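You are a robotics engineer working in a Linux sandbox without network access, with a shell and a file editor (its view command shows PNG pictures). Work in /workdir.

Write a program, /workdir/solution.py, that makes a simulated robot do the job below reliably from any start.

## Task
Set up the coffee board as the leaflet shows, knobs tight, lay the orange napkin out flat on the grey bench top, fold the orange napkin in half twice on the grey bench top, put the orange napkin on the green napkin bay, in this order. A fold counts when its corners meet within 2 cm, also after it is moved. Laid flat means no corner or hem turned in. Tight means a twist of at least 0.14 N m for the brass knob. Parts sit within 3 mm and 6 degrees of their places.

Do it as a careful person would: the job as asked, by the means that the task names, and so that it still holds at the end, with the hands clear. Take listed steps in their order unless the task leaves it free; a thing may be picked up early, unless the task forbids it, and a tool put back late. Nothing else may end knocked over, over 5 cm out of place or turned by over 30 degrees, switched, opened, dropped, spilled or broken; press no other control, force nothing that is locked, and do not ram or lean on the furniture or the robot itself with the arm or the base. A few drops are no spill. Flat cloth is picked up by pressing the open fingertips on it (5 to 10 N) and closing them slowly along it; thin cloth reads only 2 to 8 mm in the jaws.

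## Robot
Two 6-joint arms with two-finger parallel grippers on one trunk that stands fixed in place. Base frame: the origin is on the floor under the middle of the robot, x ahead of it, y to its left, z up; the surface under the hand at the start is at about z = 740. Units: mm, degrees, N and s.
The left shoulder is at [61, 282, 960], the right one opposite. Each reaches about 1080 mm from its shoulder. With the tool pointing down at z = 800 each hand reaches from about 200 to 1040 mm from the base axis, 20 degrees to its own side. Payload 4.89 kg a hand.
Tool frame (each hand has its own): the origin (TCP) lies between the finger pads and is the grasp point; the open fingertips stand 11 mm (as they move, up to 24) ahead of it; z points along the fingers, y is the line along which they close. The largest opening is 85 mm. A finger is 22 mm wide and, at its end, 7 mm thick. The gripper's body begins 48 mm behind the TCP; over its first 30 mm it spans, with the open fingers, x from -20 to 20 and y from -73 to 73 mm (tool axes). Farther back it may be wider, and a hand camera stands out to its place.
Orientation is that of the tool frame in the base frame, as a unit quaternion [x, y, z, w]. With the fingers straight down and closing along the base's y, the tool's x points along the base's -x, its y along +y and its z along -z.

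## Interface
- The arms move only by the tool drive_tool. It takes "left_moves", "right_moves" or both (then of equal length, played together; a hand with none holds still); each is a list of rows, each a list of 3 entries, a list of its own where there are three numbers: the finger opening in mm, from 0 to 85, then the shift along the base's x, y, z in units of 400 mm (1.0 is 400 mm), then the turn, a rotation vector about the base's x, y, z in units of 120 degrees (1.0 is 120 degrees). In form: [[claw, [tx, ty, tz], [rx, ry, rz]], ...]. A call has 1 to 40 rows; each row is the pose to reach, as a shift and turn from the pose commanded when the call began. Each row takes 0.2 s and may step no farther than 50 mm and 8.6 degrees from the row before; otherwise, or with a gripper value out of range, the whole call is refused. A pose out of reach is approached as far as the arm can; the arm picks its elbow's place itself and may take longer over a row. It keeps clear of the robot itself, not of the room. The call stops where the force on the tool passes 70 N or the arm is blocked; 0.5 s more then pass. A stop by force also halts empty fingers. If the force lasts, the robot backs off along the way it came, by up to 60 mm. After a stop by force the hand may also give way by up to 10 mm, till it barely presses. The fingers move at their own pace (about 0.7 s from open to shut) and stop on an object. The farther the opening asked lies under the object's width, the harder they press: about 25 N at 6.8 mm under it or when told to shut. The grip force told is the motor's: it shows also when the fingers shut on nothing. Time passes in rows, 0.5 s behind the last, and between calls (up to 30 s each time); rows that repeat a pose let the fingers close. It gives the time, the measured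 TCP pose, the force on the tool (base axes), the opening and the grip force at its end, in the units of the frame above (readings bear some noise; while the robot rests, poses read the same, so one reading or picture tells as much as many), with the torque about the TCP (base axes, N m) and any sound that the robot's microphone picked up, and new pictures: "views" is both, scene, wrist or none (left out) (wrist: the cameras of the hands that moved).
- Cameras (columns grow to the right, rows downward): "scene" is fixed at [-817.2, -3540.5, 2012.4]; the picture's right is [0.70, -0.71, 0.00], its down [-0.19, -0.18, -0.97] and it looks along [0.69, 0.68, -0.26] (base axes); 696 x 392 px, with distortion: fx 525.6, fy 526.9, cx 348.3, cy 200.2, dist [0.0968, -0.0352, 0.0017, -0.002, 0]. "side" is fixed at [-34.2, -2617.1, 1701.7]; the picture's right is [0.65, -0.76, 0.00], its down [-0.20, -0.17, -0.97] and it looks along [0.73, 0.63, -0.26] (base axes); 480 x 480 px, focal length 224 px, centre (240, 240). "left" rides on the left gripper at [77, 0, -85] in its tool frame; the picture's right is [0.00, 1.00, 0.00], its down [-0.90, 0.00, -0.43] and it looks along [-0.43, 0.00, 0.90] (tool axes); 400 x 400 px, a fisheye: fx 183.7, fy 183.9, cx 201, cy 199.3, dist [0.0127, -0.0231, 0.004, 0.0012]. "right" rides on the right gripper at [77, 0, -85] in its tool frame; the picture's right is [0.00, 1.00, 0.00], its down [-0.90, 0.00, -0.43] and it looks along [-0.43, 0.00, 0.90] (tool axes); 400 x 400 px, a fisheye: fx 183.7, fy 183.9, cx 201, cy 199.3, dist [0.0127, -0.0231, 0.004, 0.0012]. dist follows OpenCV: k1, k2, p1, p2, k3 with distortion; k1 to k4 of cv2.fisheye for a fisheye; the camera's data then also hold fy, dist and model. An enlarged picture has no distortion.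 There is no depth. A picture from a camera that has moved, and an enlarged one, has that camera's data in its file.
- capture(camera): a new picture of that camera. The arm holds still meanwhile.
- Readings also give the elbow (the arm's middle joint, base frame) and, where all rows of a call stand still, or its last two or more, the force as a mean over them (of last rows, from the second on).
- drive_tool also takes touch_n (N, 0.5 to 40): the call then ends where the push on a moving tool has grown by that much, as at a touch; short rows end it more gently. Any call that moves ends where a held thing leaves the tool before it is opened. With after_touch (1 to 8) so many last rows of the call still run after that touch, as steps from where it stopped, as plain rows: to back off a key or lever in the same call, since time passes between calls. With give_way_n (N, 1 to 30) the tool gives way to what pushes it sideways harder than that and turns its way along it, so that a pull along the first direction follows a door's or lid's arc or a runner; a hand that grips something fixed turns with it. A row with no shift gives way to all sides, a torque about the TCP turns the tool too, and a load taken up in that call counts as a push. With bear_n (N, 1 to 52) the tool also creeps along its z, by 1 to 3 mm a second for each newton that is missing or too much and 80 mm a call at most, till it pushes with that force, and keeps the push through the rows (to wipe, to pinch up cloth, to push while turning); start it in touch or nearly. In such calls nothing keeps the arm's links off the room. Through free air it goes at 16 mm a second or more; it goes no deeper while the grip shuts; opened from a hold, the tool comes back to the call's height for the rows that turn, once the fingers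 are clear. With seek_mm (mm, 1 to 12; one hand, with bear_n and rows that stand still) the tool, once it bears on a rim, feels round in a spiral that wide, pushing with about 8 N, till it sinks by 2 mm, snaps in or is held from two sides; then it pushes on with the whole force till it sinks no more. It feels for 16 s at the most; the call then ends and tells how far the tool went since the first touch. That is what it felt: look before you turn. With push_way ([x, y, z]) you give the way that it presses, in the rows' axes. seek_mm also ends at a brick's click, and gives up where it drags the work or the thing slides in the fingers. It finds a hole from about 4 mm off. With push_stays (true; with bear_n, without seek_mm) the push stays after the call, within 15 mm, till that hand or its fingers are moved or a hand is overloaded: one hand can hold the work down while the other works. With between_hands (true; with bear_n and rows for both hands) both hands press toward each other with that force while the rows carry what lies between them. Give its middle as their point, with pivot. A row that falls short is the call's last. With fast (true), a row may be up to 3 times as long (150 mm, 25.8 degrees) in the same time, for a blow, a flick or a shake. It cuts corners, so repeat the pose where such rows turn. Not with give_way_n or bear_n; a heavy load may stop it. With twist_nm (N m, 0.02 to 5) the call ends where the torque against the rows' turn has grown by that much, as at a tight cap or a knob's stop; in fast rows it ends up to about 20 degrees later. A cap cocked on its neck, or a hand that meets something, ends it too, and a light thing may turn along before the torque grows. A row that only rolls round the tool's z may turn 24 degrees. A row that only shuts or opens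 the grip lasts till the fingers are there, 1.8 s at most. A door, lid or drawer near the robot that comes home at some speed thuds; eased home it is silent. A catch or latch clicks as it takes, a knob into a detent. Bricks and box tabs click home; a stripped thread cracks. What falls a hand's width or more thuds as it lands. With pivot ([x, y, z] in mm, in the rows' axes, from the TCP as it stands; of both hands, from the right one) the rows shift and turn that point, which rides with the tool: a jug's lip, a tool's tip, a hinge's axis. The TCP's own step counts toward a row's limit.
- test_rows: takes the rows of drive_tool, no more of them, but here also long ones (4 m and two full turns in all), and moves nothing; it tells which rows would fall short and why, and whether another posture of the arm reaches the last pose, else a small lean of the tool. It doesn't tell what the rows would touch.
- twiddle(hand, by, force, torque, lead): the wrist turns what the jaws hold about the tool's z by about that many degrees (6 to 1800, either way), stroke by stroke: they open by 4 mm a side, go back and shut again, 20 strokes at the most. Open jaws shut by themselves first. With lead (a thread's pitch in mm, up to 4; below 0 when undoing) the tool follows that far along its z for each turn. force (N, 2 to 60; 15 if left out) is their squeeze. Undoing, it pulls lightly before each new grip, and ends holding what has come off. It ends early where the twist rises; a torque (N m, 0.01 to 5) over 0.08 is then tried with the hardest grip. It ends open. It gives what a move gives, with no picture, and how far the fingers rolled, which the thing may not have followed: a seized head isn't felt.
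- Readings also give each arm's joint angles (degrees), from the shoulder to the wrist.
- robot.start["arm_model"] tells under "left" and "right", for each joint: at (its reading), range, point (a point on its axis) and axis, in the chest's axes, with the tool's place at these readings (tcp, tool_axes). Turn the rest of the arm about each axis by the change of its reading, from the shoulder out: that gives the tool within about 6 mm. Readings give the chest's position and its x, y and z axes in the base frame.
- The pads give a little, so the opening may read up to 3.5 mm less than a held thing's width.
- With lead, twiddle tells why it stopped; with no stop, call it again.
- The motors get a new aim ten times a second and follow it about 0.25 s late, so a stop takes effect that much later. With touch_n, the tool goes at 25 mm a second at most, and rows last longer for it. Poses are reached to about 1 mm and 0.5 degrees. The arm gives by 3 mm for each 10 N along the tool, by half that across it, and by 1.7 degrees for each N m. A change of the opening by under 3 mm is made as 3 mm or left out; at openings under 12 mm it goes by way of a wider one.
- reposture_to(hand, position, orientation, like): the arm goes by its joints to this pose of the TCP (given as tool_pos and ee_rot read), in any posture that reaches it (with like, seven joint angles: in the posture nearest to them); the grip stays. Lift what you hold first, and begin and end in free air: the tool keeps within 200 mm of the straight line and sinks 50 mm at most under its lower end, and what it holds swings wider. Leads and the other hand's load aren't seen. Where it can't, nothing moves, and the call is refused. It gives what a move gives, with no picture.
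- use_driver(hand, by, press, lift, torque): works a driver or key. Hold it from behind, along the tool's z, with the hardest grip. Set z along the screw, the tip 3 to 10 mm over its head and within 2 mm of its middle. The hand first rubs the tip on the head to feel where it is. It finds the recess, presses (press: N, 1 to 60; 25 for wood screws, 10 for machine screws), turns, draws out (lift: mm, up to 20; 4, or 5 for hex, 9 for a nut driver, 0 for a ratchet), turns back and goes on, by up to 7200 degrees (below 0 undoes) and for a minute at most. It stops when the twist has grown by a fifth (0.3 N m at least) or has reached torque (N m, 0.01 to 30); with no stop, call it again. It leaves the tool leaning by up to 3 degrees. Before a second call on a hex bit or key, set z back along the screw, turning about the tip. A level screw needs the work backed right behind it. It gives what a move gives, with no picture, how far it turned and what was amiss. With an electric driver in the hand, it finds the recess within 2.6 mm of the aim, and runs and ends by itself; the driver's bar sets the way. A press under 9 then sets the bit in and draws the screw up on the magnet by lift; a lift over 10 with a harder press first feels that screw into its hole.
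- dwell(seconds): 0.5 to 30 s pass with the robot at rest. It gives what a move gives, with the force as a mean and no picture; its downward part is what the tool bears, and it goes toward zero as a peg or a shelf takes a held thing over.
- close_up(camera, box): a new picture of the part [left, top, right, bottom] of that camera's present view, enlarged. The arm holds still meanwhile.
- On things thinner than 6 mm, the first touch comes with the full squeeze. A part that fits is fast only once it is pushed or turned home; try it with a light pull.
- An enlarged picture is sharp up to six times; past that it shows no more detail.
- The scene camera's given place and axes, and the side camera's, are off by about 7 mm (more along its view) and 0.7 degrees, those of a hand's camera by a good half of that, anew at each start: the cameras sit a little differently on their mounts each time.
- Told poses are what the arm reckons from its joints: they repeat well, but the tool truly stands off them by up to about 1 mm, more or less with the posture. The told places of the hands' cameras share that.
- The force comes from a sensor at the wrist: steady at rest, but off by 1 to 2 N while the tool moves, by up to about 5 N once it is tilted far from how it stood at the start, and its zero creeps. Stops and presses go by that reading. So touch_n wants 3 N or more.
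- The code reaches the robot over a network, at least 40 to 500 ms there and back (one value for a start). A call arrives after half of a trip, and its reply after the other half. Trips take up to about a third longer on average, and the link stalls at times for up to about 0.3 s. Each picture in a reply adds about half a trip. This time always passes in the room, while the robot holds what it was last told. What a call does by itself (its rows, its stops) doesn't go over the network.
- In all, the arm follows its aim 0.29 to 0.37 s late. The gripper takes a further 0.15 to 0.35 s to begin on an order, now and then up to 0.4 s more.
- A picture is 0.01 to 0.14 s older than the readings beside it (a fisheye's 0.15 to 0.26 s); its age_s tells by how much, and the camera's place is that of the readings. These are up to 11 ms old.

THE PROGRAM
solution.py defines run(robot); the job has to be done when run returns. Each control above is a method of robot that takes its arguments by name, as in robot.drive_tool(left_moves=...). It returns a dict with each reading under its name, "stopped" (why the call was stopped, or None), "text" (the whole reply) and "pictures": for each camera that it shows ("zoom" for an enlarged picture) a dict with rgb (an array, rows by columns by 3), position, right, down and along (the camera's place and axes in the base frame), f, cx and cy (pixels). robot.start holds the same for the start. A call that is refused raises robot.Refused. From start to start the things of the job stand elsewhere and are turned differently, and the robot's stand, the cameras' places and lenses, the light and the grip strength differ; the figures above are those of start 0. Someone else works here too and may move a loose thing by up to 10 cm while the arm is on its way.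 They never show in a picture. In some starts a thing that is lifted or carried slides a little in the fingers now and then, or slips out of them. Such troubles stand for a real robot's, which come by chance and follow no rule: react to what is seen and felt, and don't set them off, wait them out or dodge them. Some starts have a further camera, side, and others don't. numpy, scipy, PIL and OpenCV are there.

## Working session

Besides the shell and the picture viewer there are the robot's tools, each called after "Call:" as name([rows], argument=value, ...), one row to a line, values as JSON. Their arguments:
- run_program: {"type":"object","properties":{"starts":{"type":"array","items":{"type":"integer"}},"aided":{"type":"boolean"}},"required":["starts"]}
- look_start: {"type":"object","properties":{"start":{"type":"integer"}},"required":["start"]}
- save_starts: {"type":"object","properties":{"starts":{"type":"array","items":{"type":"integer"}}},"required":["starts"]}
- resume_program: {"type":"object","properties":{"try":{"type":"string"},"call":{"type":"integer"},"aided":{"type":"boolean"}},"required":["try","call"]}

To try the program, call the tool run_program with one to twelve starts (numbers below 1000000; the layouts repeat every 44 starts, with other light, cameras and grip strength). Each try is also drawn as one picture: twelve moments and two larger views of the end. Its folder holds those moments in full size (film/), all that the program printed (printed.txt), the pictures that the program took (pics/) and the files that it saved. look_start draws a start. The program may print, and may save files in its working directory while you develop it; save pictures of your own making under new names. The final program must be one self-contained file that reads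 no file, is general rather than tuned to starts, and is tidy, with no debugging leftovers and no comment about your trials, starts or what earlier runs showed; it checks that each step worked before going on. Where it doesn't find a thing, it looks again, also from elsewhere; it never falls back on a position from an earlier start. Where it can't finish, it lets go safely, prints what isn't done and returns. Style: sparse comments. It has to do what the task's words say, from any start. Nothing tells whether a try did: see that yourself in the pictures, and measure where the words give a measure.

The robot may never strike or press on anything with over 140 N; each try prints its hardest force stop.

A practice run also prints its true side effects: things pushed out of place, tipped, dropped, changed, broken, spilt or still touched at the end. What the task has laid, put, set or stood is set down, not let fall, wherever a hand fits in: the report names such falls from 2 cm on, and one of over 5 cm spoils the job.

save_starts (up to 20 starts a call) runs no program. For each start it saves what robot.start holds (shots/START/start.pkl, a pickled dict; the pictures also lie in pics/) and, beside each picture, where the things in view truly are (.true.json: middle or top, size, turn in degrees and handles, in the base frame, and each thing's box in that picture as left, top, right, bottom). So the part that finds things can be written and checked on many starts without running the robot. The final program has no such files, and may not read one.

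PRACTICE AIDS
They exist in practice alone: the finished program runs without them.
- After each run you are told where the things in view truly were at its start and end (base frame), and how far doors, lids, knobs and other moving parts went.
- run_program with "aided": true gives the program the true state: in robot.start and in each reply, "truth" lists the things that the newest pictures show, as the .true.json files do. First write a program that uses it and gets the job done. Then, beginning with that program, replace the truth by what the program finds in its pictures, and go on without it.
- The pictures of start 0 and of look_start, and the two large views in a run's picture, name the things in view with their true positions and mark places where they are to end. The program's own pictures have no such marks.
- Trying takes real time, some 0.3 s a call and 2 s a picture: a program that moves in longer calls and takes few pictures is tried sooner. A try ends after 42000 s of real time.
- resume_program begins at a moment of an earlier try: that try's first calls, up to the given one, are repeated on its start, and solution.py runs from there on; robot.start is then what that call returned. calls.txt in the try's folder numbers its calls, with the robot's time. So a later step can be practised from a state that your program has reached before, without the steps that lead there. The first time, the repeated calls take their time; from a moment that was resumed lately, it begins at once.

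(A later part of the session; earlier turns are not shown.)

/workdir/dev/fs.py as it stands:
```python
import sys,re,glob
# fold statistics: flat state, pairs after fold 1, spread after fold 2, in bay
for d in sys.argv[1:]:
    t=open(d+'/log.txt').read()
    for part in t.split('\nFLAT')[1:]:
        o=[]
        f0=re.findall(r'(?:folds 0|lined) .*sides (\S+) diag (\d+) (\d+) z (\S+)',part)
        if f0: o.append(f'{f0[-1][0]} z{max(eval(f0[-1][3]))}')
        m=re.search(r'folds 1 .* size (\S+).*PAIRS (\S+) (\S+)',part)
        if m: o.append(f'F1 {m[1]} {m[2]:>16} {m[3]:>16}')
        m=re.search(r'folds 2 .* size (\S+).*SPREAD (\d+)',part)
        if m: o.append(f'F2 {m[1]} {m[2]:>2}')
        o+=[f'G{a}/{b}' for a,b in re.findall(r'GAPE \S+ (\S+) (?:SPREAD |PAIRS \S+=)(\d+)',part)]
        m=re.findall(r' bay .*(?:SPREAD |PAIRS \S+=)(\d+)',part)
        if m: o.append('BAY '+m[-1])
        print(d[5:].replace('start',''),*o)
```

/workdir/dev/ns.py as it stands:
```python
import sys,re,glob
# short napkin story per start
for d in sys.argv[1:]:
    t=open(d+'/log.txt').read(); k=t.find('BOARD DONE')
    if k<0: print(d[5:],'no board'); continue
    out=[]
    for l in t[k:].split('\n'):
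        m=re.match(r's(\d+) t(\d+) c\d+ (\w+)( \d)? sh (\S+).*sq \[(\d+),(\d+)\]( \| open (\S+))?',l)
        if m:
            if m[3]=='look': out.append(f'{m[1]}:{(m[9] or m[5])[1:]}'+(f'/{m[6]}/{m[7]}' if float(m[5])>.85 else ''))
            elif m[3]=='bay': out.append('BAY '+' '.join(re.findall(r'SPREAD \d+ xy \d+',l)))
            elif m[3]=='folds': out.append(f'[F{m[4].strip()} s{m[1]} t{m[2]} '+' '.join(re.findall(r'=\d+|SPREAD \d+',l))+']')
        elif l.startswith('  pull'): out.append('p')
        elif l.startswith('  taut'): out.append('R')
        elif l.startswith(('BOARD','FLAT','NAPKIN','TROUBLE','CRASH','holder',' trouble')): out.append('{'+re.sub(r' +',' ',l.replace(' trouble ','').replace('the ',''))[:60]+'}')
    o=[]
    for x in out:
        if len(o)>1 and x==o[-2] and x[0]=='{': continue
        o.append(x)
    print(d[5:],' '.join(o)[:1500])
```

Call:
run_program(starts=[113,119,120,121,123,125,126,128,129,132,133,134], aided=true)

```text
start 113: the program ran to its end; ended at 2907 s after 1257 calls; force stops 0; side effects: none; picture: runs/075_start113/film.png
truly, at the start (base frame, mm): coffee board middle [705.0, 390.0, 753.0], turned -90.0 degrees; stand bridge middle [731.0, -316.0, 745.0], turned -54.0 degrees; coffee dripper middle [495.0, 183.0, 771.0], turned -141.0 degrees; stand post middle [693.0, -42.0, 811.0], turned -116.0 degrees; stand post middle [669.0, -93.0, 811.0], turned -116.0 degrees; mesh filter middle [537.0, 492.0, 762.0], turned -106.0 degrees; enamel mug middle [643.0, 686.0, 770.0], turned 140.0 degrees; sugar pot middle [551.0, 736.0, 760.0], turned -76.0 degrees; milk pot middle [471.0, 51.0, 767.0], turned 143.0 degrees; small water glass middle [727.0, 105.0, 771.0], turned -21.0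 degrees; sugar pot lid middle [507.0, 621.0, 752.0], turned -59.0 degrees; brass knob middle [980.0, -10.0, 748.0], turned -103.0 degrees; brass knob middle [598.0, -136.0, 748.0], turned -95.0 degrees; orange napkin middle [597.0, 5.0, 754.0], its own corners [[694.0, 94.0, 741.0], [690.0, 33.0, 746.0], [506.0, -65.0, 741.0], [510.0, 68.0, 741.0]], 38% lying open; grey bench top top [780.0, 200.0, 740.0], turned -90.0 degrees; green napkin bay top [705.0, 488.0, 748.0], turned -90.0 degrees
truly, at the end (base frame, mm): coffee board middle [705.0, 389.0, 753.0], turned -90.0 degrees; stand bridge middle [753.0, 297.0, 863.0], turned -90.0 degrees; coffee dripper middle [753.0, 297.0, 887.0], turned -140.0 degrees; stand post middle [753.0, 354.0, 813.0], turned 179.0 degrees; stand post middle [753.0, 239.0, 813.0], turned -92.0 degrees; mesh filter middle [753.0, 297.0, 898.0], turned -113.0 degrees; enamel mug middle [742.0, 296.0, 778.0], turned -90.0 degrees; sugar pot middle [647.0, 358.0, 768.0], turned -120.0 degrees; milk pot middle [646.0, 293.0, 775.0], turned -156.0 degrees; small water glass middle [647.0, 230.0, 779.0], turned -6.0 degrees; sugar pot lid middle [647.0, 358.0, 793.0], turned -134.0 degrees; brass knob middle [753.0, 354.0, 876.0], turned -122.0 degrees; brass knob middle [753.0, 239.0, 876.0], turned -69.0 degrees; orange napkin middle [706.0, 482.0, 751.0], its own corners [[645.0, 549.0, 749.0], [647.0, 549.0, 752.0], [649.0, 551.0, 753.0], [647.0, 547.0, 753.0]], 26% lying open; grey bench top top [780.0, 200.0, 740.0], turned -90.0 degrees; green napkin bay top [705.0, 487.0, 748.0], turned -90.0 degrees

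start 119: the program ran to its end; ended at 1803 s after 734 calls; force stops 0; side effects: none; picture: runs/075_start119/film.png
truly, at the start (base frame, mm): coffee board middle [695.0, 392.0, 753.0], turned -92.0 degrees; stand bridge middle [764.0, 85.0, 745.0], turned -80.0 degrees; coffee dripper middle [500.0, 316.0, 771.0], turned -9.0 degrees; stand post middle [881.0, 72.0, 811.0], turned -75.0 degrees; stand post middle [896.0, 18.0, 811.0], turned -75.0 degrees; mesh filter middle [520.0, 425.0, 762.0], turned -90.0 degrees; enamel mug middle [486.0, 519.0, 770.0], turned -96.0 degrees; sugar pot middle [451.0, 639.0, 760.0], turned 113.0 degrees; milk pot middle [467.0, 220.0, 767.0], turned -78.0 degrees; small water glass middle [541.0, 123.0, 771.0], turned -169.0 degrees; sugar pot lid middle [575.0, 737.0, 752.0], turned -42.0 degrees; brass knob middle [757.0, -144.0, 748.0], turned -88.0 degrees; brass knob middle [969.0, 18.0, 748.0], turned 94.0 degrees; orange napkin middle [611.0, -23.0, 753.0], its own corners [[698.0, 76.0, 741.0], [699.0, 11.0, 741.0], [503.0, -94.0, 741.0], [579.0, -13.0, 762.0]], 31% lying open; grey bench top top [780.0, 200.0, 740.0], turned -90.0 degrees; green napkin bay top [698.0, 490.0, 748.0], turned -92.0 degrees
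truly, at the end (base frame, mm): coffee board middle [695.0, 391.0, 753.0], turned -92.0 degrees; stand bridge middle [740.0, 297.0, 863.0], turned 88.0 degrees; coffee dripper middle [740.0, 297.0, 887.0], turned -55.0 degrees; stand post middle [742.0, 354.0, 813.0], turned -3.0 degrees; stand post middle [738.0, 240.0, 813.0], turned -95.0 degrees; mesh filter middle [740.0, 296.0, 898.0], turned -91.0 degrees; enamel mug middle [730.0, 298.0, 778.0], turned -93.0 degrees; sugar pot middle [636.0, 361.0, 768.0], turned 66.0 degrees; milk pot middle [633.0, 297.0, 775.0], turned -35.0 degrees; small water glass middle [632.0, 235.0, 779.0], turned 54.0 degrees; sugar pot lid middle [636.0, 361.0, 793.0], turned -119.0 degrees; brass knob middle [742.0, 354.0, 876.0], turned -74.0 degrees; brass knob middle [738.0, 240.0, 876.0], turned 124.0 degrees; orange napkin middle [702.0, 484.0, 751.0], its own corners [[640.0, 551.0, 749.0], [641.0, 550.0, 750.0], [643.0, 553.0, 752.0], [646.0, 550.0, 754.0]], 26% lying open; grey bench top top [780.0, 200.0, 740.0], turned -90.0 degrees; green napkin bay top [699.0, 489.0, 748.0], turned -92.0 degrees

start 120: the program ran to its end; ended at 1785 s after 609 calls; force stops 0; side effects: none; picture: runs/075_start120/film.png
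truly, at the start (base frame, mm): coffee board middle [717.0, 242.0, 753.0], turned -90.0 degrees; stand bridge middle [771.0, -56.0, 745.0], turned -120.0 degrees; coffee dripper middle [543.0, 180.0, 771.0], turned -87.0 degrees; stand post middle [712.0, -216.0, 811.0], turned -61.0 degrees; stand post middle [740.0, -265.0, 811.0], turned -61.0 degrees; mesh filter middle [519.0, 284.0, 762.0], turned -95.0 degrees; enamel mug middle [537.0, 396.0, 770.0], turned -96.0 degrees; sugar pot middle [601.0, 518.0, 760.0], turned 65.0 degrees; milk pot middle [569.0, 75.0, 767.0], turned 124.0 degrees; small water glass middle [457.0, 193.0, 771.0], turned 8.0 degrees; sugar pot lid middle [514.0, 517.0, 752.0], turned -105.0 degrees; brass knob middle [655.0, -375.0, 748.0], turned 48.0 degrees; brass knob middle [907.0, -191.0, 748.0], turned -153.0 degrees; orange napkin middle [545.0, -96.0, 754.0], its own corners [[610.0, 13.0, 741.0], [625.0, -51.0, 741.0], [458.0, -182.0, 774.0], [515.0, -114.0, 751.0]], 30% lying open; grey bench top top [780.0, 50.0, 740.0], turned -90.0 degrees; green napkin bay top [718.0, 340.0, 748.0], turned -90.0 degrees
truly, at the end (base frame, mm): coffee board middle [718.0, 241.0, 753.0], turned -91.0 degrees; stand bridge middle [765.0, 148.0, 863.0], turned -90.0 degrees; coffee dripper middle [765.0, 148.0, 887.0], turned -42.0 degrees; stand post middle [765.0, 205.0, 813.0], turned -3.0 degrees; stand post middle [764.0, 91.0, 813.0], turned -93.0 degrees; mesh filter middle [765.0, 147.0, 898.0], turned -125.0 degrees; enamel mug middle [754.0, 149.0, 778.0], turned -90.0 degrees; sugar pot middle [659.0, 210.0, 768.0], turned 31.0 degrees; milk pot middle [658.0, 145.0, 775.0], turned -103.0 degrees; small water glass middle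 [658.0, 83.0, 779.0], turned 68.0 degrees; sugar pot lid middle [659.0, 210.0, 793.0], turned 180.0 degrees; brass knob middle [765.0, 205.0, 876.0], turned 39.0 degrees; brass knob middle [764.0, 91.0, 876.0], turned -78.0 degrees; orange napkin middle [724.0, 335.0, 751.0], its own corners [[661.0, 399.0, 749.0], [661.0, 404.0, 750.0], [662.0, 403.0, 751.0], [671.0, 402.0, 753.0]], 27% lying open; grey bench top top [780.0, 50.0, 740.0], turned -90.0 degrees; green napkin bay top [719.0, 339.0, 748.0], turned -91.0 degrees

start 121: the program ran to its end; ended at 1500 s after 585 calls; force stops 0; side effects: none; picture: runs/075_start121/film.png
truly, at the start (base frame, mm): coffee board middle [717.0, 220.0, 753.0], turned -92.0 degrees; stand bridge middle [760.0, -75.0, 745.0], turned -104.0 degrees; coffee dripper middle [544.0, 167.0, 771.0], turned -166.0 degrees; stand post middle [882.0, -116.0, 811.0], turned -68.0 degrees; stand post middle [903.0, -168.0, 811.0], turned -68.0 degrees; mesh filter middle [487.0, 283.0, 762.0], turned -79.0 degrees; enamel mug middle [516.0, 402.0, 770.0], turned -154.0 degrees; sugar pot middle [616.0, 470.0, 760.0], turned -46.0 degrees; milk pot middle [456.0, 127.0, 767.0], turned -27.0 degrees; small water glass middle [509.0, 24.0, 771.0], turned 23.0 degrees; sugar pot lid middle [509.0, 597.0, 752.0], turned 20.0 degrees; brass knob middle [870.0, -314.0, 748.0], turned -109.0 degrees; brass knob middle [663.0, -319.0, 748.0], turned 105.0 degrees; orange napkin middle [619.0, -87.0, 757.0], its own corners [[711.0, -1.0, 744.0], [705.0, -42.0, 741.0], [513.0, -157.0, 743.0], [602.0, -47.0, 780.0]], 27% lying open; grey bench top top [780.0, 50.0, 740.0], turned -90.0 degrees; green napkin bay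 top [720.0, 318.0, 748.0], turned -92.0 degrees
truly, at the end (base frame, mm): coffee board middle [717.0, 219.0, 753.0], turned -92.0 degrees; stand bridge middle [762.0, 125.0, 863.0], turned -92.0 degrees; coffee dripper middle [762.0, 126.0, 887.0], turned -168.0 degrees; stand post middle [763.0, 182.0, 813.0], turned -3.0 degrees; stand post middle [760.0, 68.0, 813.0], turned -94.0 degrees; mesh filter middle [761.0, 126.0, 898.0], turned -6.0 degrees; enamel mug middle [750.0, 126.0, 778.0], turned -92.0 degrees; sugar pot middle [658.0, 189.0, 768.0], turned -32.0 degrees; milk pot middle [656.0, 125.0, 775.0], turned 31.0 degrees; small water glass middle [654.0, 64.0, 779.0], turned 97.0 degrees; sugar pot lid middle [658.0, 189.0, 793.0], turned -57.0 degrees; brass knob middle [760.0, 68.0, 876.0], turned -147.0 degrees; brass knob middle [763.0, 182.0, 876.0], turned 72.0 degrees; orange napkin middle [712.0, 323.0, 751.0], its own corners [[652.0, 381.0, 753.0], [644.0, 386.0, 750.0], [648.0, 387.0, 750.0], [647.0, 387.0, 751.0]], 27% lying open; grey bench top top [780.0, 50.0, 740.0], turned -90.0 degrees; green napkin bay top [720.0, 317.0, 748.0], turned -92.0 degrees

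start 123: the program ran to its end; ended at 184 s after 93 calls; force stops 0; side effects: none; picture: runs/075_start123/film.png
truly, at the start (base frame, mm): coffee board middle [722.0, 315.0, 753.0], turned -91.0 degrees; stand bridge middle [787.0, 24.0, 745.0], turned -92.0 degrees; coffee dripper middle [511.0, 215.0, 771.0], turned -75.0 degrees; stand post middle [672.0, -160.0, 811.0], turned -91.0 degrees; stand post middle [671.0, -216.0, 811.0], turned -91.0 degrees; mesh filter middle [551.0, 330.0, 762.0], turned -65.0 degrees; enamel mug middle [558.0, 442.0, 770.0], turned -88.0 degrees; sugar pot middle [459.0, 434.0, 760.0], turned -87.0 degrees; milk pot middle [469.0, 95.0, 767.0], turned 89.0 degrees; small water glass middle [565.0, 35.0, 771.0], turned -169.0 degrees; sugar pot lid middle [648.0, 627.0, 752.0], turned 39.0 degrees; brass knob middle [756.0, -176.0, 748.0], turned 166.0 degrees; brass knob middle [750.0, -271.0, 748.0], turned 48.0 degrees; orange napkin middle [556.0, -93.0, 754.0], its own corners [[666.0, -11.0, 741.0], [650.0, -83.0, 741.0], [461.0, -105.0, 755.0], [532.0, -99.0, 768.0]], 30% lying open; grey bench top top [780.0, 100.0, 740.0], turned -90.0 degrees; green napkin bay top [724.0, 413.0, 748.0], turned -91.0 degrees
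truly, at the end (base frame, mm): coffee board middle [722.0, 315.0, 753.0], turned -91.0 degrees; stand bridge middle [787.0, 24.0, 745.0], turned -92.0 degrees; coffee dripper middle [511.0, 215.0, 771.0], turned -75.0 degrees; stand post middle [768.0, 46.0, 757.0], turned 1.0 degrees; stand post middle [671.0, -216.0, 811.0], turned -91.0 degrees; mesh filter middle [551.0, 330.0, 762.0], turned -65.0 degrees; enamel mug middle [558.0, 442.0, 770.0], turned -88.0 degrees; sugar pot middle [459.0, 434.0, 760.0], turned -87.0 degrees; milk pot middle [469.0, 95.0, 767.0], turned 89.0 degrees; small water glass middle [565.0, 35.0, 771.0], turned -169.0 degrees; sugar pot lid middle [648.0, 627.0, 752.0], turned 39.0 degrees; brass knob middle [756.0, -176.0, 748.0], turned 166.0 degrees; brass knob middle [750.0, -271.0, 748.0], turned 48.0 degrees; orange napkin middle [556.0, -93.0, 754.0], its own corners [[666.0, -11.0, 741.0], [650.0, -83.0, 741.0], [461.0, -105.0, 755.0], [532.0, -99.0, 768.0]], 30% lying open; grey bench top top [780.0, 100.0, 740.0], turned -90.0 degrees; green napkin bay top [724.0, 413.0, 748.0], turned -91.0 degrees
Not done: setting up the coffee board, laying the napkin flat, folding it twice and putting it on its bay (the bridge could not be moved).

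start 125: the program ran to its end; ended at 3640 s after 1584 calls; force stops 0; side effects: cof napkin is still touched; picture: runs/075_start125/film.png
truly, at the start (base frame, mm): coffee board middle [750.0, 401.0, 753.0], turned -87.0 degrees; stand bridge middle [844.0, 113.0, 745.0], turned -94.0 degrees; coffee dripper middle [560.0, 374.0, 771.0], turned -83.0 degrees; stand post middle [840.0, -2.0, 811.0], turned -104.0 degrees; stand post middle [827.0, -56.0, 811.0], turned -104.0 degrees; mesh filter middle [556.0, 490.0, 762.0], turned -102.0 degrees; enamel mug middle [540.0, 609.0, 770.0], turned -97.0 degrees; sugar pot middle [586.0, 777.0, 760.0], turned 126.0 degrees; milk pot middle [586.0, 253.0, 767.0], turned 35.0 degrees; small water glass middle [531.0, 154.0, 771.0], turned -169.0 degrees; sugar pot lid middle [514.0, 693.0, 752.0], turned -26.0 degrees; brass knob middle [1020.0, -31.0, 748.0], turned 45.0 degrees; brass knob middle [631.0, -95.0, 748.0], turned -108.0 degrees; orange napkin middle [592.0, 21.0, 755.0], its own corners [[701.0, 96.0, 741.0], [691.0, 30.0, 741.0], [493.0, -3.0, 741.0], [573.0, 29.0, 759.0]], 29% lying open; grey bench top top [830.0, 250.0, 740.0], turned -90.0 degrees; green napkin bay top [746.0, 498.0, 748.0], turned -87.0 degrees
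truly, at the end (base frame, mm): coffee board middle [751.0, 400.0, 753.0], turned -87.0 degrees; stand bridge middle [803.0, 311.0, 863.0], turned 93.0 degrees; coffee dripper middle [803.0, 310.0, 887.0], turned -48.0 degrees; stand post middle [800.0, 368.0, 813.0], turned -180.0 degrees; stand post middle [806.0, 253.0, 813.0], turned -90.0 degrees; mesh filter middle [803.0, 310.0, 898.0], turned -114.0 degrees; enamel mug middle [793.0, 310.0, 778.0], turned -88.0 degrees; sugar pot middle [695.0, 365.0, 768.0], turned 68.0 degrees; milk pot middle [697.0, 301.0, 775.0], turned 67.0 degrees; small water glass middle [700.0, 239.0, 779.0], turned -61.0 degrees; sugar pot lid middle [695.0, 365.0, 793.0], turned -98.0 degrees; brass knob middle [800.0, 368.0, 876.0], turned 7.0 degrees; brass knob middle [806.0, 253.0, 876.0], turned -72.0 degrees; orange napkin middle [635.0, -26.0, 741.0], its own corners [[769.0, -162.0, 743.0], [767.0, 111.0, 752.0], [497.0, 105.0, 742.0], [510.0, -153.0, 757.0]], 98% lying open; grey bench top top [830.0, 250.0, 740.0], turned -90.0 degrees; green napkin bay top [746.0, 498.0, 748.0], turned -87.0 degrees

start 126: the program ran to its end; ended at 1868 s after 721 calls; force stops 0; side effects: none; picture: runs/075_start126/film.png
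truly, at the start (base frame, mm): coffee board middle [696.0, 295.0, 753.0], turned -91.0 degrees; stand bridge middle [589.0, -301.0, 745.0], turned 12.0 degrees; coffee dripper middle [605.0, 31.0, 771.0], turned 4.0 degrees; stand post middle [801.0, -232.0, 811.0], turned -126.0 degrees; stand post middle [769.0, -277.0, 811.0], turned -126.0 degrees; mesh filter middle [524.0, 272.0, 762.0], turned -80.0 degrees; enamel mug middle [467.0, 404.0, 770.0], turned -81.0 degrees; sugar pot middle [621.0, 539.0, 760.0], turned -92.0 degrees; milk pot middle [482.0, 126.0, 767.0], turned 178.0 degrees; small water glass middle [498.0, 25.0, 771.0], turned -172.0 degrees; sugar pot lid middle [496.0, 570.0, 752.0], turned 82.0 degrees; brass knob middle [894.0, -413.0, 748.0], turned 56.0 degrees; brass knob middle [651.0, -406.0, 748.0], turned 50.0 degrees; orange napkin middle [590.0, -138.0, 754.0], its own corners [[681.0, -34.0, 743.0], [679.0, -104.0, 741.0], [477.0, -195.0, 750.0], [578.0, -119.0, 783.0]], 31% lying open; grey bench top top [780.0, 50.0, 740.0], turned -90.0 degrees; green napkin bay top [697.0, 393.0, 748.0], turned -91.0 degrees
truly, at the end (base frame, mm): coffee board middle [696.0, 296.0, 753.0], turned -91.0 degrees; stand bridge middle [743.0, 202.0, 863.0], turned 90.0 degrees; coffee dripper middle [743.0, 202.0, 887.0], turned 4.0 degrees; stand post middle [743.0, 260.0, 813.0], turned 89.0 degrees; stand post middle [742.0, 145.0, 813.0], turned -93.0 degrees; mesh filter middle [742.0, 202.0, 898.0], turned -126.0 degrees; enamel mug middle [731.0, 203.0, 778.0], turned -92.0 degrees; sugar pot middle [637.0, 265.0, 768.0], turned -48.0 degrees; milk pot middle [636.0, 200.0, 775.0], turned -92.0 degrees; small water glass middle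 [635.0, 138.0, 779.0], turned -113.0 degrees; sugar pot lid middle [637.0, 265.0, 793.0], turned 6.0 degrees; brass knob middle [743.0, 260.0, 876.0], turned 48.0 degrees; brass knob middle [742.0, 145.0, 876.0], turned 40.0 degrees; orange napkin middle [702.0, 387.0, 751.0], its own corners [[642.0, 454.0, 751.0], [643.0, 456.0, 752.0], [645.0, 458.0, 759.0], [643.0, 455.0, 762.0]], 26% lying open; grey bench top top [780.0, 50.0, 740.0], turned -90.0 degrees; green napkin bay top [697.0, 394.0, 748.0], turned -91.0 degrees

start 128: the program ran to its end; ended at 1609 s after 690 calls; force stops 0; side effects: none; picture: runs/075_start128/film.png
truly, at the start (base frame, mm): coffee board middle [720.0, 391.0, 753.0], turned -91.0 degrees; stand bridge middle [749.0, 81.0, 745.0], turned -104.0 degrees; coffee dripper middle [551.0, 312.0, 771.0], turned -99.0 degrees; stand post middle [725.0, -79.0, 811.0], turned -65.0 degrees; stand post middle [748.0, -129.0, 811.0], turned -65.0 degrees; mesh filter middle [555.0, 469.0, 762.0], turned -167.0 degrees; enamel mug middle [527.0, 582.0, 770.0], turned 103.0 degrees; sugar pot middle [458.0, 485.0, 760.0], turned 164.0 degrees; milk pot middle [476.0, 217.0, 767.0], turned -118.0 degrees; small water glass middle [563.0, 133.0, 771.0], turned 12.0 degrees; sugar pot lid middle [602.0, 710.0, 752.0], turned -28.0 degrees; brass knob middle [832.0, -249.0, 748.0], turned -159.0 degrees; brass knob middle [873.0, -71.0, 748.0], turned 15.0 degrees; orange napkin middle [573.0, 10.0, 756.0], its own corners [[678.0, 100.0, 741.0], [666.0, 16.0, 741.0], [508.0, 2.0, 741.0], [558.0, 19.0, 765.0]], 29% lying open; grey bench top top [780.0, 200.0, 740.0], turned -90.0 degrees; green napkin bay top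 [722.0, 489.0, 748.0], turned -91.0 degrees
truly, at the end (base frame, mm): coffee board middle [720.0, 391.0, 753.0], turned -91.0 degrees; stand bridge middle [766.0, 299.0, 863.0], turned -91.0 degrees; coffee dripper middle [766.0, 298.0, 887.0], turned -114.0 degrees; stand post middle [767.0, 356.0, 813.0], turned -3.0 degrees; stand post middle [765.0, 241.0, 813.0], turned -93.0 degrees; mesh filter middle [766.0, 298.0, 898.0], turned -166.0 degrees; enamel mug middle [755.0, 299.0, 778.0], turned -91.0 degrees; sugar pot middle [662.0, 360.0, 768.0], turned 118.0 degrees; milk pot middle [660.0, 297.0, 775.0], turned -163.0 degrees; small water glass middle [659.0, 234.0, 779.0], turned 131.0 degrees; sugar pot lid middle [662.0, 360.0, 793.0], turned -104.0 degrees; brass knob middle [765.0, 241.0, 876.0], turned -156.0 degrees; brass knob middle [767.0, 356.0, 876.0], turned -57.0 degrees; orange napkin middle [724.0, 481.0, 753.0], its own corners [[665.0, 553.0, 751.0], [666.0, 546.0, 752.0], [664.0, 548.0, 749.0], [666.0, 549.0, 750.0]], 25% lying open; grey bench top top [780.0, 200.0, 740.0], turned -90.0 degrees; green napkin bay top [721.0, 489.0, 748.0], turned -91.0 degrees

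start 129: the program ran to its end; ended at 1747 s after 666 calls; force stops 0; side effects: none; picture: runs/075_start129/film.png
truly, at the start (base frame, mm): coffee board middle [704.0, 417.0, 753.0], turned -95.0 degrees; stand bridge middle [927.0, 9.0, 745.0], turned 135.0 degrees; coffee dripper middle [521.0, 376.0, 771.0], turned -92.0 degrees; stand post middle [726.0, 54.0, 811.0], turned -83.0 degrees; stand post middle [733.0, -2.0, 811.0], turned -83.0 degrees; mesh filter middle [510.0, 502.0, 762.0], turned 93.0 degrees; enamel mug middle [497.0, 612.0, 770.0], turned -91.0 degrees; sugar pot middle [627.0, 770.0, 760.0], turned -141.0 degrees; milk pot middle [534.0, 194.0, 767.0], turned -28.0 degrees; small water glass middle [521.0, 287.0, 771.0], turned 77.0 degrees; sugar pot lid middle [503.0, 770.0, 752.0], turned 102.0 degrees; brass knob middle [746.0, -114.0, 748.0], turned 136.0 degrees; brass knob middle [798.0, -8.0, 748.0], turned -112.0 degrees; orange napkin middle [602.0, 67.0, 756.0], its own corners [[685.0, 170.0, 741.0], [694.0, 106.0, 741.0], [497.0, -4.0, 749.0], [581.0, 95.0, 773.0]], 31% lying open; grey bench top top [780.0, 250.0, 740.0], turned -90.0 degrees; green napkin bay top [712.0, 515.0, 748.0], turned -95.0 degrees
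truly, at the end (base frame, mm): coffee board middle [704.0, 416.0, 753.0], turned -95.0 degrees; stand bridge middle [744.0, 320.0, 863.0], turned -94.0 degrees; coffee dripper middle [744.0, 320.0, 887.0], turned -37.0 degrees; stand post middle [749.0, 377.0, 813.0], turned -7.0 degrees; stand post middle [740.0, 263.0, 813.0], turned -97.0 degrees; mesh filter middle [745.0, 320.0, 898.0], turned 73.0 degrees; enamel mug middle [733.0, 321.0, 778.0], turned -94.0 degrees; sugar pot middle [644.0, 390.0, 768.0], turned 170.0 degrees; milk pot middle [638.0, 325.0, 775.0], turned 57.0 degrees; small water glass middle [633.0, 263.0, 779.0], turned 132.0 degrees; sugar pot lid middle [644.0, 389.0, 793.0], turned 22.0 degrees; brass knob middle [740.0, 263.0, 876.0], turned 56.0 degrees; brass knob middle [749.0, 377.0, 876.0], turned 174.0 degrees; orange napkin middle [709.0, 512.0, 751.0], its own corners [[648.0, 577.0, 749.0], [648.0, 577.0, 750.0], [647.0, 578.0, 753.0], [649.0, 571.0, 760.0]], 25% lying open; grey bench top top [780.0, 250.0, 740.0], turned -90.0 degrees; green napkin bay top [712.0, 514.0, 748.0], turned -95.0 degrees

start 132: the program ran to its end; ended at 1740 s after 695 calls; force stops 0; side effects: none; picture: runs/075_start132/film.png
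truly, at the start (base frame, mm): coffee board middle [759.0, 265.0, 753.0], turned -93.0 degrees; stand bridge middle [826.0, -71.0, 745.0], turned -97.0 degrees; coffee dripper middle [536.0, 181.0, 771.0], turned 98.0 degrees; stand post middle [753.0, -211.0, 811.0], turned -98.0 degrees; stand post middle [745.0, -266.0, 811.0], turned -98.0 degrees; mesh filter middle [588.0, 301.0, 762.0], turned -90.0 degrees; enamel mug middle [655.0, 616.0, 770.0], turned 142.0 degrees; sugar pot middle [586.0, 405.0, 760.0], turned -62.0 degrees; milk pot middle [557.0, 95.0, 767.0], turned 105.0 degrees; small water glass middle [548.0, 22.0, 771.0], turned 79.0 degrees; sugar pot lid middle [559.0, 484.0, 752.0], turned -28.0 degrees; brass knob middle [649.0, -250.0, 748.0], turned -103.0 degrees; brass knob middle [765.0, -371.0, 748.0], turned -37.0 degrees; orange napkin middle [670.0, -99.0, 757.0], its own corners [[773.0, -19.0, 746.0], [762.0, -67.0, 742.0], [583.0, -179.0, 741.0], [547.0, -65.0, 741.0]], 35% lying open; grey bench top top [830.0, 50.0, 740.0], turned -90.0 degrees; green napkin bay top [764.0, 363.0, 748.0], turned -93.0 degrees
truly, at the end (base frame, mm): coffee board middle [759.0, 264.0, 753.0], turned -93.0 degrees; stand bridge middle [802.0, 169.0, 863.0], turned -93.0 degrees; coffee dripper middle [802.0, 168.0, 887.0], turned 155.0 degrees; stand post middle [805.0, 226.0, 813.0], turned 175.0 degrees; stand post middle [799.0, 112.0, 813.0], turned -96.0 degrees; mesh filter middle [802.0, 169.0, 898.0], turned 27.0 degrees; enamel mug middle [792.0, 170.0, 778.0], turned -93.0 degrees; sugar pot middle [699.0, 236.0, 768.0], turned -64.0 degrees; milk pot middle [695.0, 171.0, 775.0], turned 72.0 degrees; small water glass middle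 [692.0, 109.0, 779.0], turned 136.0 degrees; sugar pot lid middle [699.0, 236.0, 793.0], turned -105.0 degrees; brass knob middle [805.0, 226.0, 876.0], turned 17.0 degrees; brass knob middle [799.0, 112.0, 876.0], turned 8.0 degrees; orange napkin middle [766.0, 364.0, 751.0], its own corners [[709.0, 429.0, 756.0], [707.0, 432.0, 749.0], [706.0, 428.0, 754.0], [706.0, 431.0, 755.0]], 26% lying open; grey bench top top [830.0, 50.0, 740.0], turned -90.0 degrees; green napkin bay top [764.0, 362.0, 748.0], turned -93.0 degrees

start 133: the program ran to its end; ended at 1439 s after 640 calls; force stops 0; side effects: none; picture: runs/075_start133/film.png
truly, at the start (base frame, mm): coffee board middle [694.0, 332.0, 753.0], turned -86.0 degrees; stand bridge middle [686.0, -287.0, 745.0], turned 19.0 degrees; coffee dripper middle [508.0, 246.0, 771.0], turned -100.0 degrees; stand post middle [770.0, -87.0, 811.0], turned -104.0 degrees; stand post middle [757.0, -142.0, 811.0], turned -104.0 degrees; mesh filter middle [500.0, 352.0, 762.0], turned -102.0 degrees; enamel mug middle [515.0, 486.0, 770.0], turned -109.0 degrees; sugar pot middle [495.0, 624.0, 760.0], turned 174.0 degrees; milk pot middle [525.0, 134.0, 767.0], turned 3.0 degrees; small water glass middle [756.0, 55.0, 771.0], turned 32.0 degrees; sugar pot lid middle [685.0, 620.0, 752.0], turned 83.0 degrees; brass knob middle [822.0, -199.0, 748.0], turned 177.0 degrees; brass knob middle [948.0, 24.0, 748.0], turned -148.0 degrees; orange napkin middle [600.0, -52.0, 753.0], its own corners [[681.0, 57.0, 741.0], [687.0, -26.0, 741.0], [493.0, -103.0, 761.0], [592.0, -58.0, 750.0]], 31% lying open; grey bench top top [780.0, 150.0, 740.0], turned -90.0 degrees; green napkin bay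 top [687.0, 430.0, 748.0], turned -86.0 degrees
truly, at the end (base frame, mm): coffee board middle [694.0, 331.0, 753.0], turned -86.0 degrees; stand bridge middle [748.0, 243.0, 863.0], turned -86.0 degrees; coffee dripper middle [748.0, 242.0, 887.0], turned -37.0 degrees; stand post middle [744.0, 300.0, 813.0], turned -177.0 degrees; stand post middle [752.0, 185.0, 813.0], turned -89.0 degrees; mesh filter middle [747.0, 241.0, 898.0], turned -84.0 degrees; enamel mug middle [737.0, 241.0, 778.0], turned -85.0 degrees; sugar pot middle [638.0, 296.0, 768.0], turned 133.0 degrees; milk pot middle [642.0, 231.0, 775.0], turned 52.0 degrees; small water glass middle [646.0, 170.0, 779.0], turned 96.0 degrees; sugar pot lid middle [638.0, 296.0, 793.0], turned 11.0 degrees; brass knob middle [752.0, 185.0, 876.0], turned -141.0 degrees; brass knob middle [744.0, 300.0, 876.0], turned 130.0 degrees; orange napkin middle [691.0, 425.0, 752.0], its own corners [[631.0, 490.0, 749.0], [634.0, 491.0, 758.0], [633.0, 493.0, 760.0], [635.0, 490.0, 761.0]], 26% lying open; grey bench top top [780.0, 150.0, 740.0], turned -90.0 degrees; green napkin bay top [687.0, 429.0, 748.0], turned -86.0 degrees

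start 134: the program ran to its end; ended at 1438 s after 519 calls; force stops 0; side effects: none; picture: runs/075_start134/film.png
truly, at the start (base frame, mm): coffee board middle [751.0, 244.0, 753.0], turned -91.0 degrees; stand bridge middle [781.0, -54.0, 745.0], turned -85.0 degrees; coffee dripper middle [538.0, 166.0, 771.0], turned -2.0 degrees; stand post middle [896.0, -115.0, 811.0], turned -72.0 degrees; stand post middle [913.0, -168.0, 811.0], turned -72.0 degrees; mesh filter middle [556.0, 301.0, 762.0], turned -71.0 degrees; enamel mug middle [505.0, 440.0, 770.0], turned -179.0 degrees; sugar pot middle [627.0, 604.0, 760.0], turned -12.0 degrees; milk pot middle [550.0, 42.0, 767.0], turned -128.0 degrees; small water glass middle [682.0, 2.0, 771.0], turned -163.0 degrees; sugar pot lid middle [684.0, 508.0, 752.0], turned -91.0 degrees; brass knob middle [770.0, -278.0, 748.0], turned 0.0 degrees; brass knob middle [903.0, -239.0, 748.0], turned 147.0 degrees; orange napkin middle [630.0, -192.0, 752.0], its own corners [[714.0, -84.0, 741.0], [718.0, -156.0, 741.0], [535.0, -264.0, 741.0], [540.0, -187.0, 777.0]], 35% lying open; grey bench top top [830.0, 50.0, 740.0], turned -90.0 degrees; green napkin bay top [752.0, 342.0, 748.0], turned -91.0 degrees
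truly, at the end (base frame, mm): coffee board middle [750.0, 244.0, 753.0], turned -91.0 degrees; stand bridge middle [797.0, 150.0, 863.0], turned 89.0 degrees; coffee dripper middle [796.0, 150.0, 887.0], turned -3.0 degrees; stand post middle [797.0, 208.0, 813.0], turned -3.0 degrees; stand post middle [796.0, 93.0, 813.0], turned -93.0 degrees; mesh filter middle [796.0, 150.0, 898.0], turned -12.0 degrees; enamel mug middle [786.0, 150.0, 778.0], turned -91.0 degrees; sugar pot middle [692.0, 214.0, 768.0], turned -43.0 degrees; milk pot middle [690.0, 149.0, 775.0], turned -85.0 degrees; small water glass middle [689.0, 87.0, 779.0], turned -119.0 degrees; sugar pot lid middle [692.0, 214.0, 793.0], turned -167.0 degrees; brass knob middle [796.0, 94.0, 876.0], turned 32.0 degrees; brass knob middle [797.0, 208.0, 876.0], turned -166.0 degrees; orange napkin middle [749.0, 339.0, 752.0], its own corners [[693.0, 405.0, 763.0], [700.0, 405.0, 753.0], [700.0, 404.0, 756.0], [694.0, 407.0, 754.0]], 26% lying open; grey bench top top [830.0, 50.0, 740.0], turned -90.0 degrees; green napkin bay top [752.0, 342.0, 748.0], turned -91.0 degrees
```

```bash
cd /workdir; cp -r src /tmp/src075; python3 dev/fs.py runs/075_*; python3 dev/ns.py runs/075_start125 runs/075_start113; awk '/DONE survey/{f=1} f' runs/075_start123/log.txt | cut -c1-220 | head -30
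```

```text
075_113 [273,275,255,263] z9 F1 [139,275]      [8,12,3]=15       [4,-1,6]=7 F2 [139,140] 19 G34.6/15 G4.2/15 G3.1/15 G11.9/19 G19.4/20 G19.9/21 BAY 21
075_113 [271,272,268,268] z10 F1 [139,276]       [-2,2,1]=3       [1,-2,2]=3 F2 [139,140]  7 G13.6/3 G6.9/3 G4.5/7 G6.5/6 BAY 6
075_119 [202,171,205,147] z12
075_119 [274,270,272,275] z8 F1 [139,277]        [4,0,6]=7        [3,4,0]=5 F2 [140,138]  5 G4.0/7 G5.3/7 G5.4/5 G10.0/8 BAY 8
075_120 [276,269,271,274] z2 F1 [136,277]     [13,-6,1]=14     [4,-3,12]=13 F2 [141,140] 10 G14.0/14 G8.4/14 G12.0/10 G11.8/11 BAY 11
075_121 [266,274,274,270] z5 F1 [139,274]        [5,1,4]=6      [-3,-4,0]=5 F2 [139,139]  6 G4.4/6 G6.5/6 G7.2/6 G18.8/15 G12.3/10 BAY 10
075_125 [273,273,270,270] z3 F1 [137,277]       [0,-2,9]=9       [1,-4,6]=7 F2 [139,137] 22 G9.6/9 G4.6/9 G18.9/22 G20.2/23
075_125 [266,267,269,262] z15 F1 [136,279]       [-5,6,2]=8     [12,-5,0]=13 G23.9/8 G22.5/7
075_125 [272,273,272,276] z3 F1 [138,277]       [5,-3,6]=8        [2,1,9]=9 G7.2/8 G20.1/8 G20.2/8
075_126 [273,272,277,270] z11 F1 [139,277]      [-1,-1,1]=2        [4,2,0]=4 F2 [140,138] 11 G2.0/2 G5.4/2 G5.2/11 G9.3/11 BAY 11
075_128 [270,275,277,268] z2 F1 [138,277]       [4,-1,1]=4        [1,0,1]=1 F2 [139,138]  9 G5.3/4 G1.4/4 G7.1/9 G7.8/7 BAY 7
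075_129 [273,271,273,273] z8 F1 [136,274]       [1,-1,3]=3       [-3,3,1]=4 F2 [139,138] 14 G2.9/3 G1.6/3 G17.0/14 G19.7/19 G14.2/13 BAY 13
075_132 [275,275,273,275] z1 F1 [139,276]       [3,-1,2]=4       [6,2,9]=11 F2 [139,139] 11 G2.0/4 G16.8/4 G9.5/4 G9.1/11 G8.9/8 BAY 8
075_133 [267,274,271,270] z5 F1 [138,276]        [3,4,2]=5     [4,-4,10]=11 F2 [139,138]  9 G2.3/5 G8.9/5 G9.2/9 G13.0/13 BAY 13
075_134 [273,275,272,275] z5 F1 [138,277]       [5,-1,6]=8        [1,1,1]=2 F2 [137,138]  8 G6.0/8 G1.8/8 G8.0/8 G9.7/12 BAY 12
075_start125 {BOARD DONE 1038.9 c449} 1:.29 3:.32 5:.42 7:.43 9:.39 R 11:.6 R 13:.64 R 15:.6 R 17:.61 R 19:.62 R 21:.58 R 23:.62 R 25:.76 R 27:.83 R 29:.82 R 31:.9/234/134 p 32:.91/236/136 p 33:.9/236/115 34:.93/246/136 p 35:.94/245/130 p 36:.94/248/132 37:.96/250/122 p 38:.95/255/124 39:.98/261/114 p 40:.98/262/106 {FLAT 1680.9} [F0 s41 t1683 ] [F1 s44 t1758 =9 =7] [F2 s47 t1852 SPREAD 22] 48:.26 50:.29 52:.46 R 54:.48 R 56:.96/256/123 p 57:.93/256/110 58:.93/251/112 p 59:.94/257/111 60:.96/258/108 p 61:.97/260/117 62:.98/258/114 p 63:.95/259/105 64:.99/260/105 {FLAT 2189.7} [F0 s65 t2191 ] [F1 s68 t2267 =8 =13] 69:.5 R 71:.48 R 73:.97/252/125 p 74:.92/254/120 p 75:.93/247/108 p 76:.92/254/107 77:.96/259/106 p 78:.96/260/106 79:.98/261/111 p 80:.97/259/105 81:.98/257/106 p 82:.97/263/103 83:.99/265/102 p 84:.0/265/105 85:.0/265/105 {FLAT 2604.4} [F0 s86 t2606 ] [F1 s89 t2682 =8 =9] 90:.51 R 92:.51 R 94:.49 R 96:.5 R 98:.55 R 100:.96/250/147 p 101:.9/241/124 p 102:.91/247/117 103:.93/250/117 p 104:.94/250/121 p 105:.96/250/126 106:.98/254/124 p 107:.93/252/122 108:.97/251/119 p 109:.96/248/127 110:.99/250/124 p 111:.95/250/112 112:.95/253/111 p 113:.96/258/122 114:.97/256/119 R 116:.93/228/125 p 117:.92/245/124 118:.92/245/121 p 119:.93/253/121 120:.94/255/116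 p 121:.96/251/122 122:.98/253/124 p 123:.97/259/111 124:.98/258/113 p 125:.98/257/123 126:.98/256/121 p 127:.98/258/122 128:.0/255/121 p 129:.98/250/125 130:.99/253/126 R 132:.99/255/124 p 133:.96/254/120 p 134:.95/257/108 135:.96/2
075_start113 {BOARD DONE 1001.7 c420} 1:.38 R 3:.44 5:.43 7:.42 R {napkin slipped out of fingers} 9:.54 R 11:.67 R 13:.66 R 15:.83 R 17:.84 p 18:.83 p 19:.83 p 20:.85/230/106 p 21:.85/227/106 22:.93/233/130 p 23:.95/240/137 24:.96/242/145 p 25:.92/251/135 26:.96/253/134 p 27:.97/248/135 28:.98/250/138 p 29:.96/251/126 30:.99/249/131 p 31:.97/247/126 R 33:.97/249/129 p 34:.96/253/121 p 35:.98/258/121 36:.99/259/121 p 37:.98/254/124 38:.0/254/122 p 39:.99/256/125 40:.0/256/124 p 41:.99/253/126 42:.99/250/125 p 43:.0/259/121 44:.0/259/124 p 45:.98/252/124 46:.0/253/124 p 47:.99/254/122 R 49:.96/253/124 p 50:.97/253/126 p 51:.97/254/121 52:.99/251/124 p 53:.98/258/119 54:.0/259/121 {FLAT 1953.9} [F0 s55 t1955 ] [F1 s58 t2029 =15 =7] [F2 s61 t2144 SPREAD 19] BAY SPREAD 20 xy 20 BAY SPREAD 21 xy 21 65:.22 67:.24 69:.24 R 71:.26 {a move was stopped: stopped in row 13 (left hand): held thin} 73:.44 {a move was stopped: stopped in row 14 (right hand): held thi} 75:.41 R 77:.43 R 79:.32 R 81:.43 R 83:.77 R 85:.95/257/101 p 86:.98/262/101 {FLAT 2621.0} [F0 s87 t2623 ] [F1 s90 t2697 =3 =3] [F2 s93 t2788 SPREAD 7] BAY SPREAD 6 xy 4 BAY SPREAD 6 xy 4
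DONE survey 98.5
route post left [88.69 -0.15] [-0.96  0.  ]  [768.91 278.44 748.  ] 0
   check post [ 670.5  -162.01  746.  ] 88.7 0.78 0.22
 seen post [ 670.5  -162.01  746.  ] moved [-0.85 -0.16  0.  ] [err [-1.5, -2.0, 0.0] yaw -0.3 truetilt 0]
 gripped post 14.1 [ 0.36  0.32 -0.41] [ 0.3 -0.5  1. ] 31.1
 trouble a move was stopped: stopped in row 10 (left hand): the held thing left the tool; the commanded pose is now the measured one 5.7 [747.4 180.3 917.3] [{'name': 'stand post', 'centre': [759.0, 22.0, 766.0], 'size':
refind post
   check post holder [ 670.73 -189.48  740.  ] 88.8 0.8 0.83
   check post [ 676.32 -155.61  746.  ] 87.3 0.2 0.57
   check post [843.51 -32.77 740.  ] 0.9 0.19 0.83
   check post [596.66 -24.96 740.  ] -1.4 0.14 0.43
   check post [639.61 -31.02 740.  ] -8.7 0.23 0.31
   stray [756.  20. 747.]
   stray [723.  44. 805.]
   stray [ 591. -112.  764.]
   stray [810. 179. 761.]
   stray [819. 287. 761.]
   poses [756.  20. 747.] [(0.35, 3, -154), (0.9, 88, 10), (0.7, 85, 10)] flipped 0.46 colour 0.5
   poses [767.  44. 754.] [(0.34, 1, -101), (0.9, 90, 10), (0.64, 95, 9)] flipped 0.64 colour 0.5
 found post [766.93  45.11 756.41] 90 10 [([768.0, 46.0, 757.0], 90), ([671.0, -216.0, 811.0], 0)]
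make room bridge
TROUBLE Lost('the bridge could not be moved') 
DONE let_go 179.2
DONE tidy_up 184.1
```

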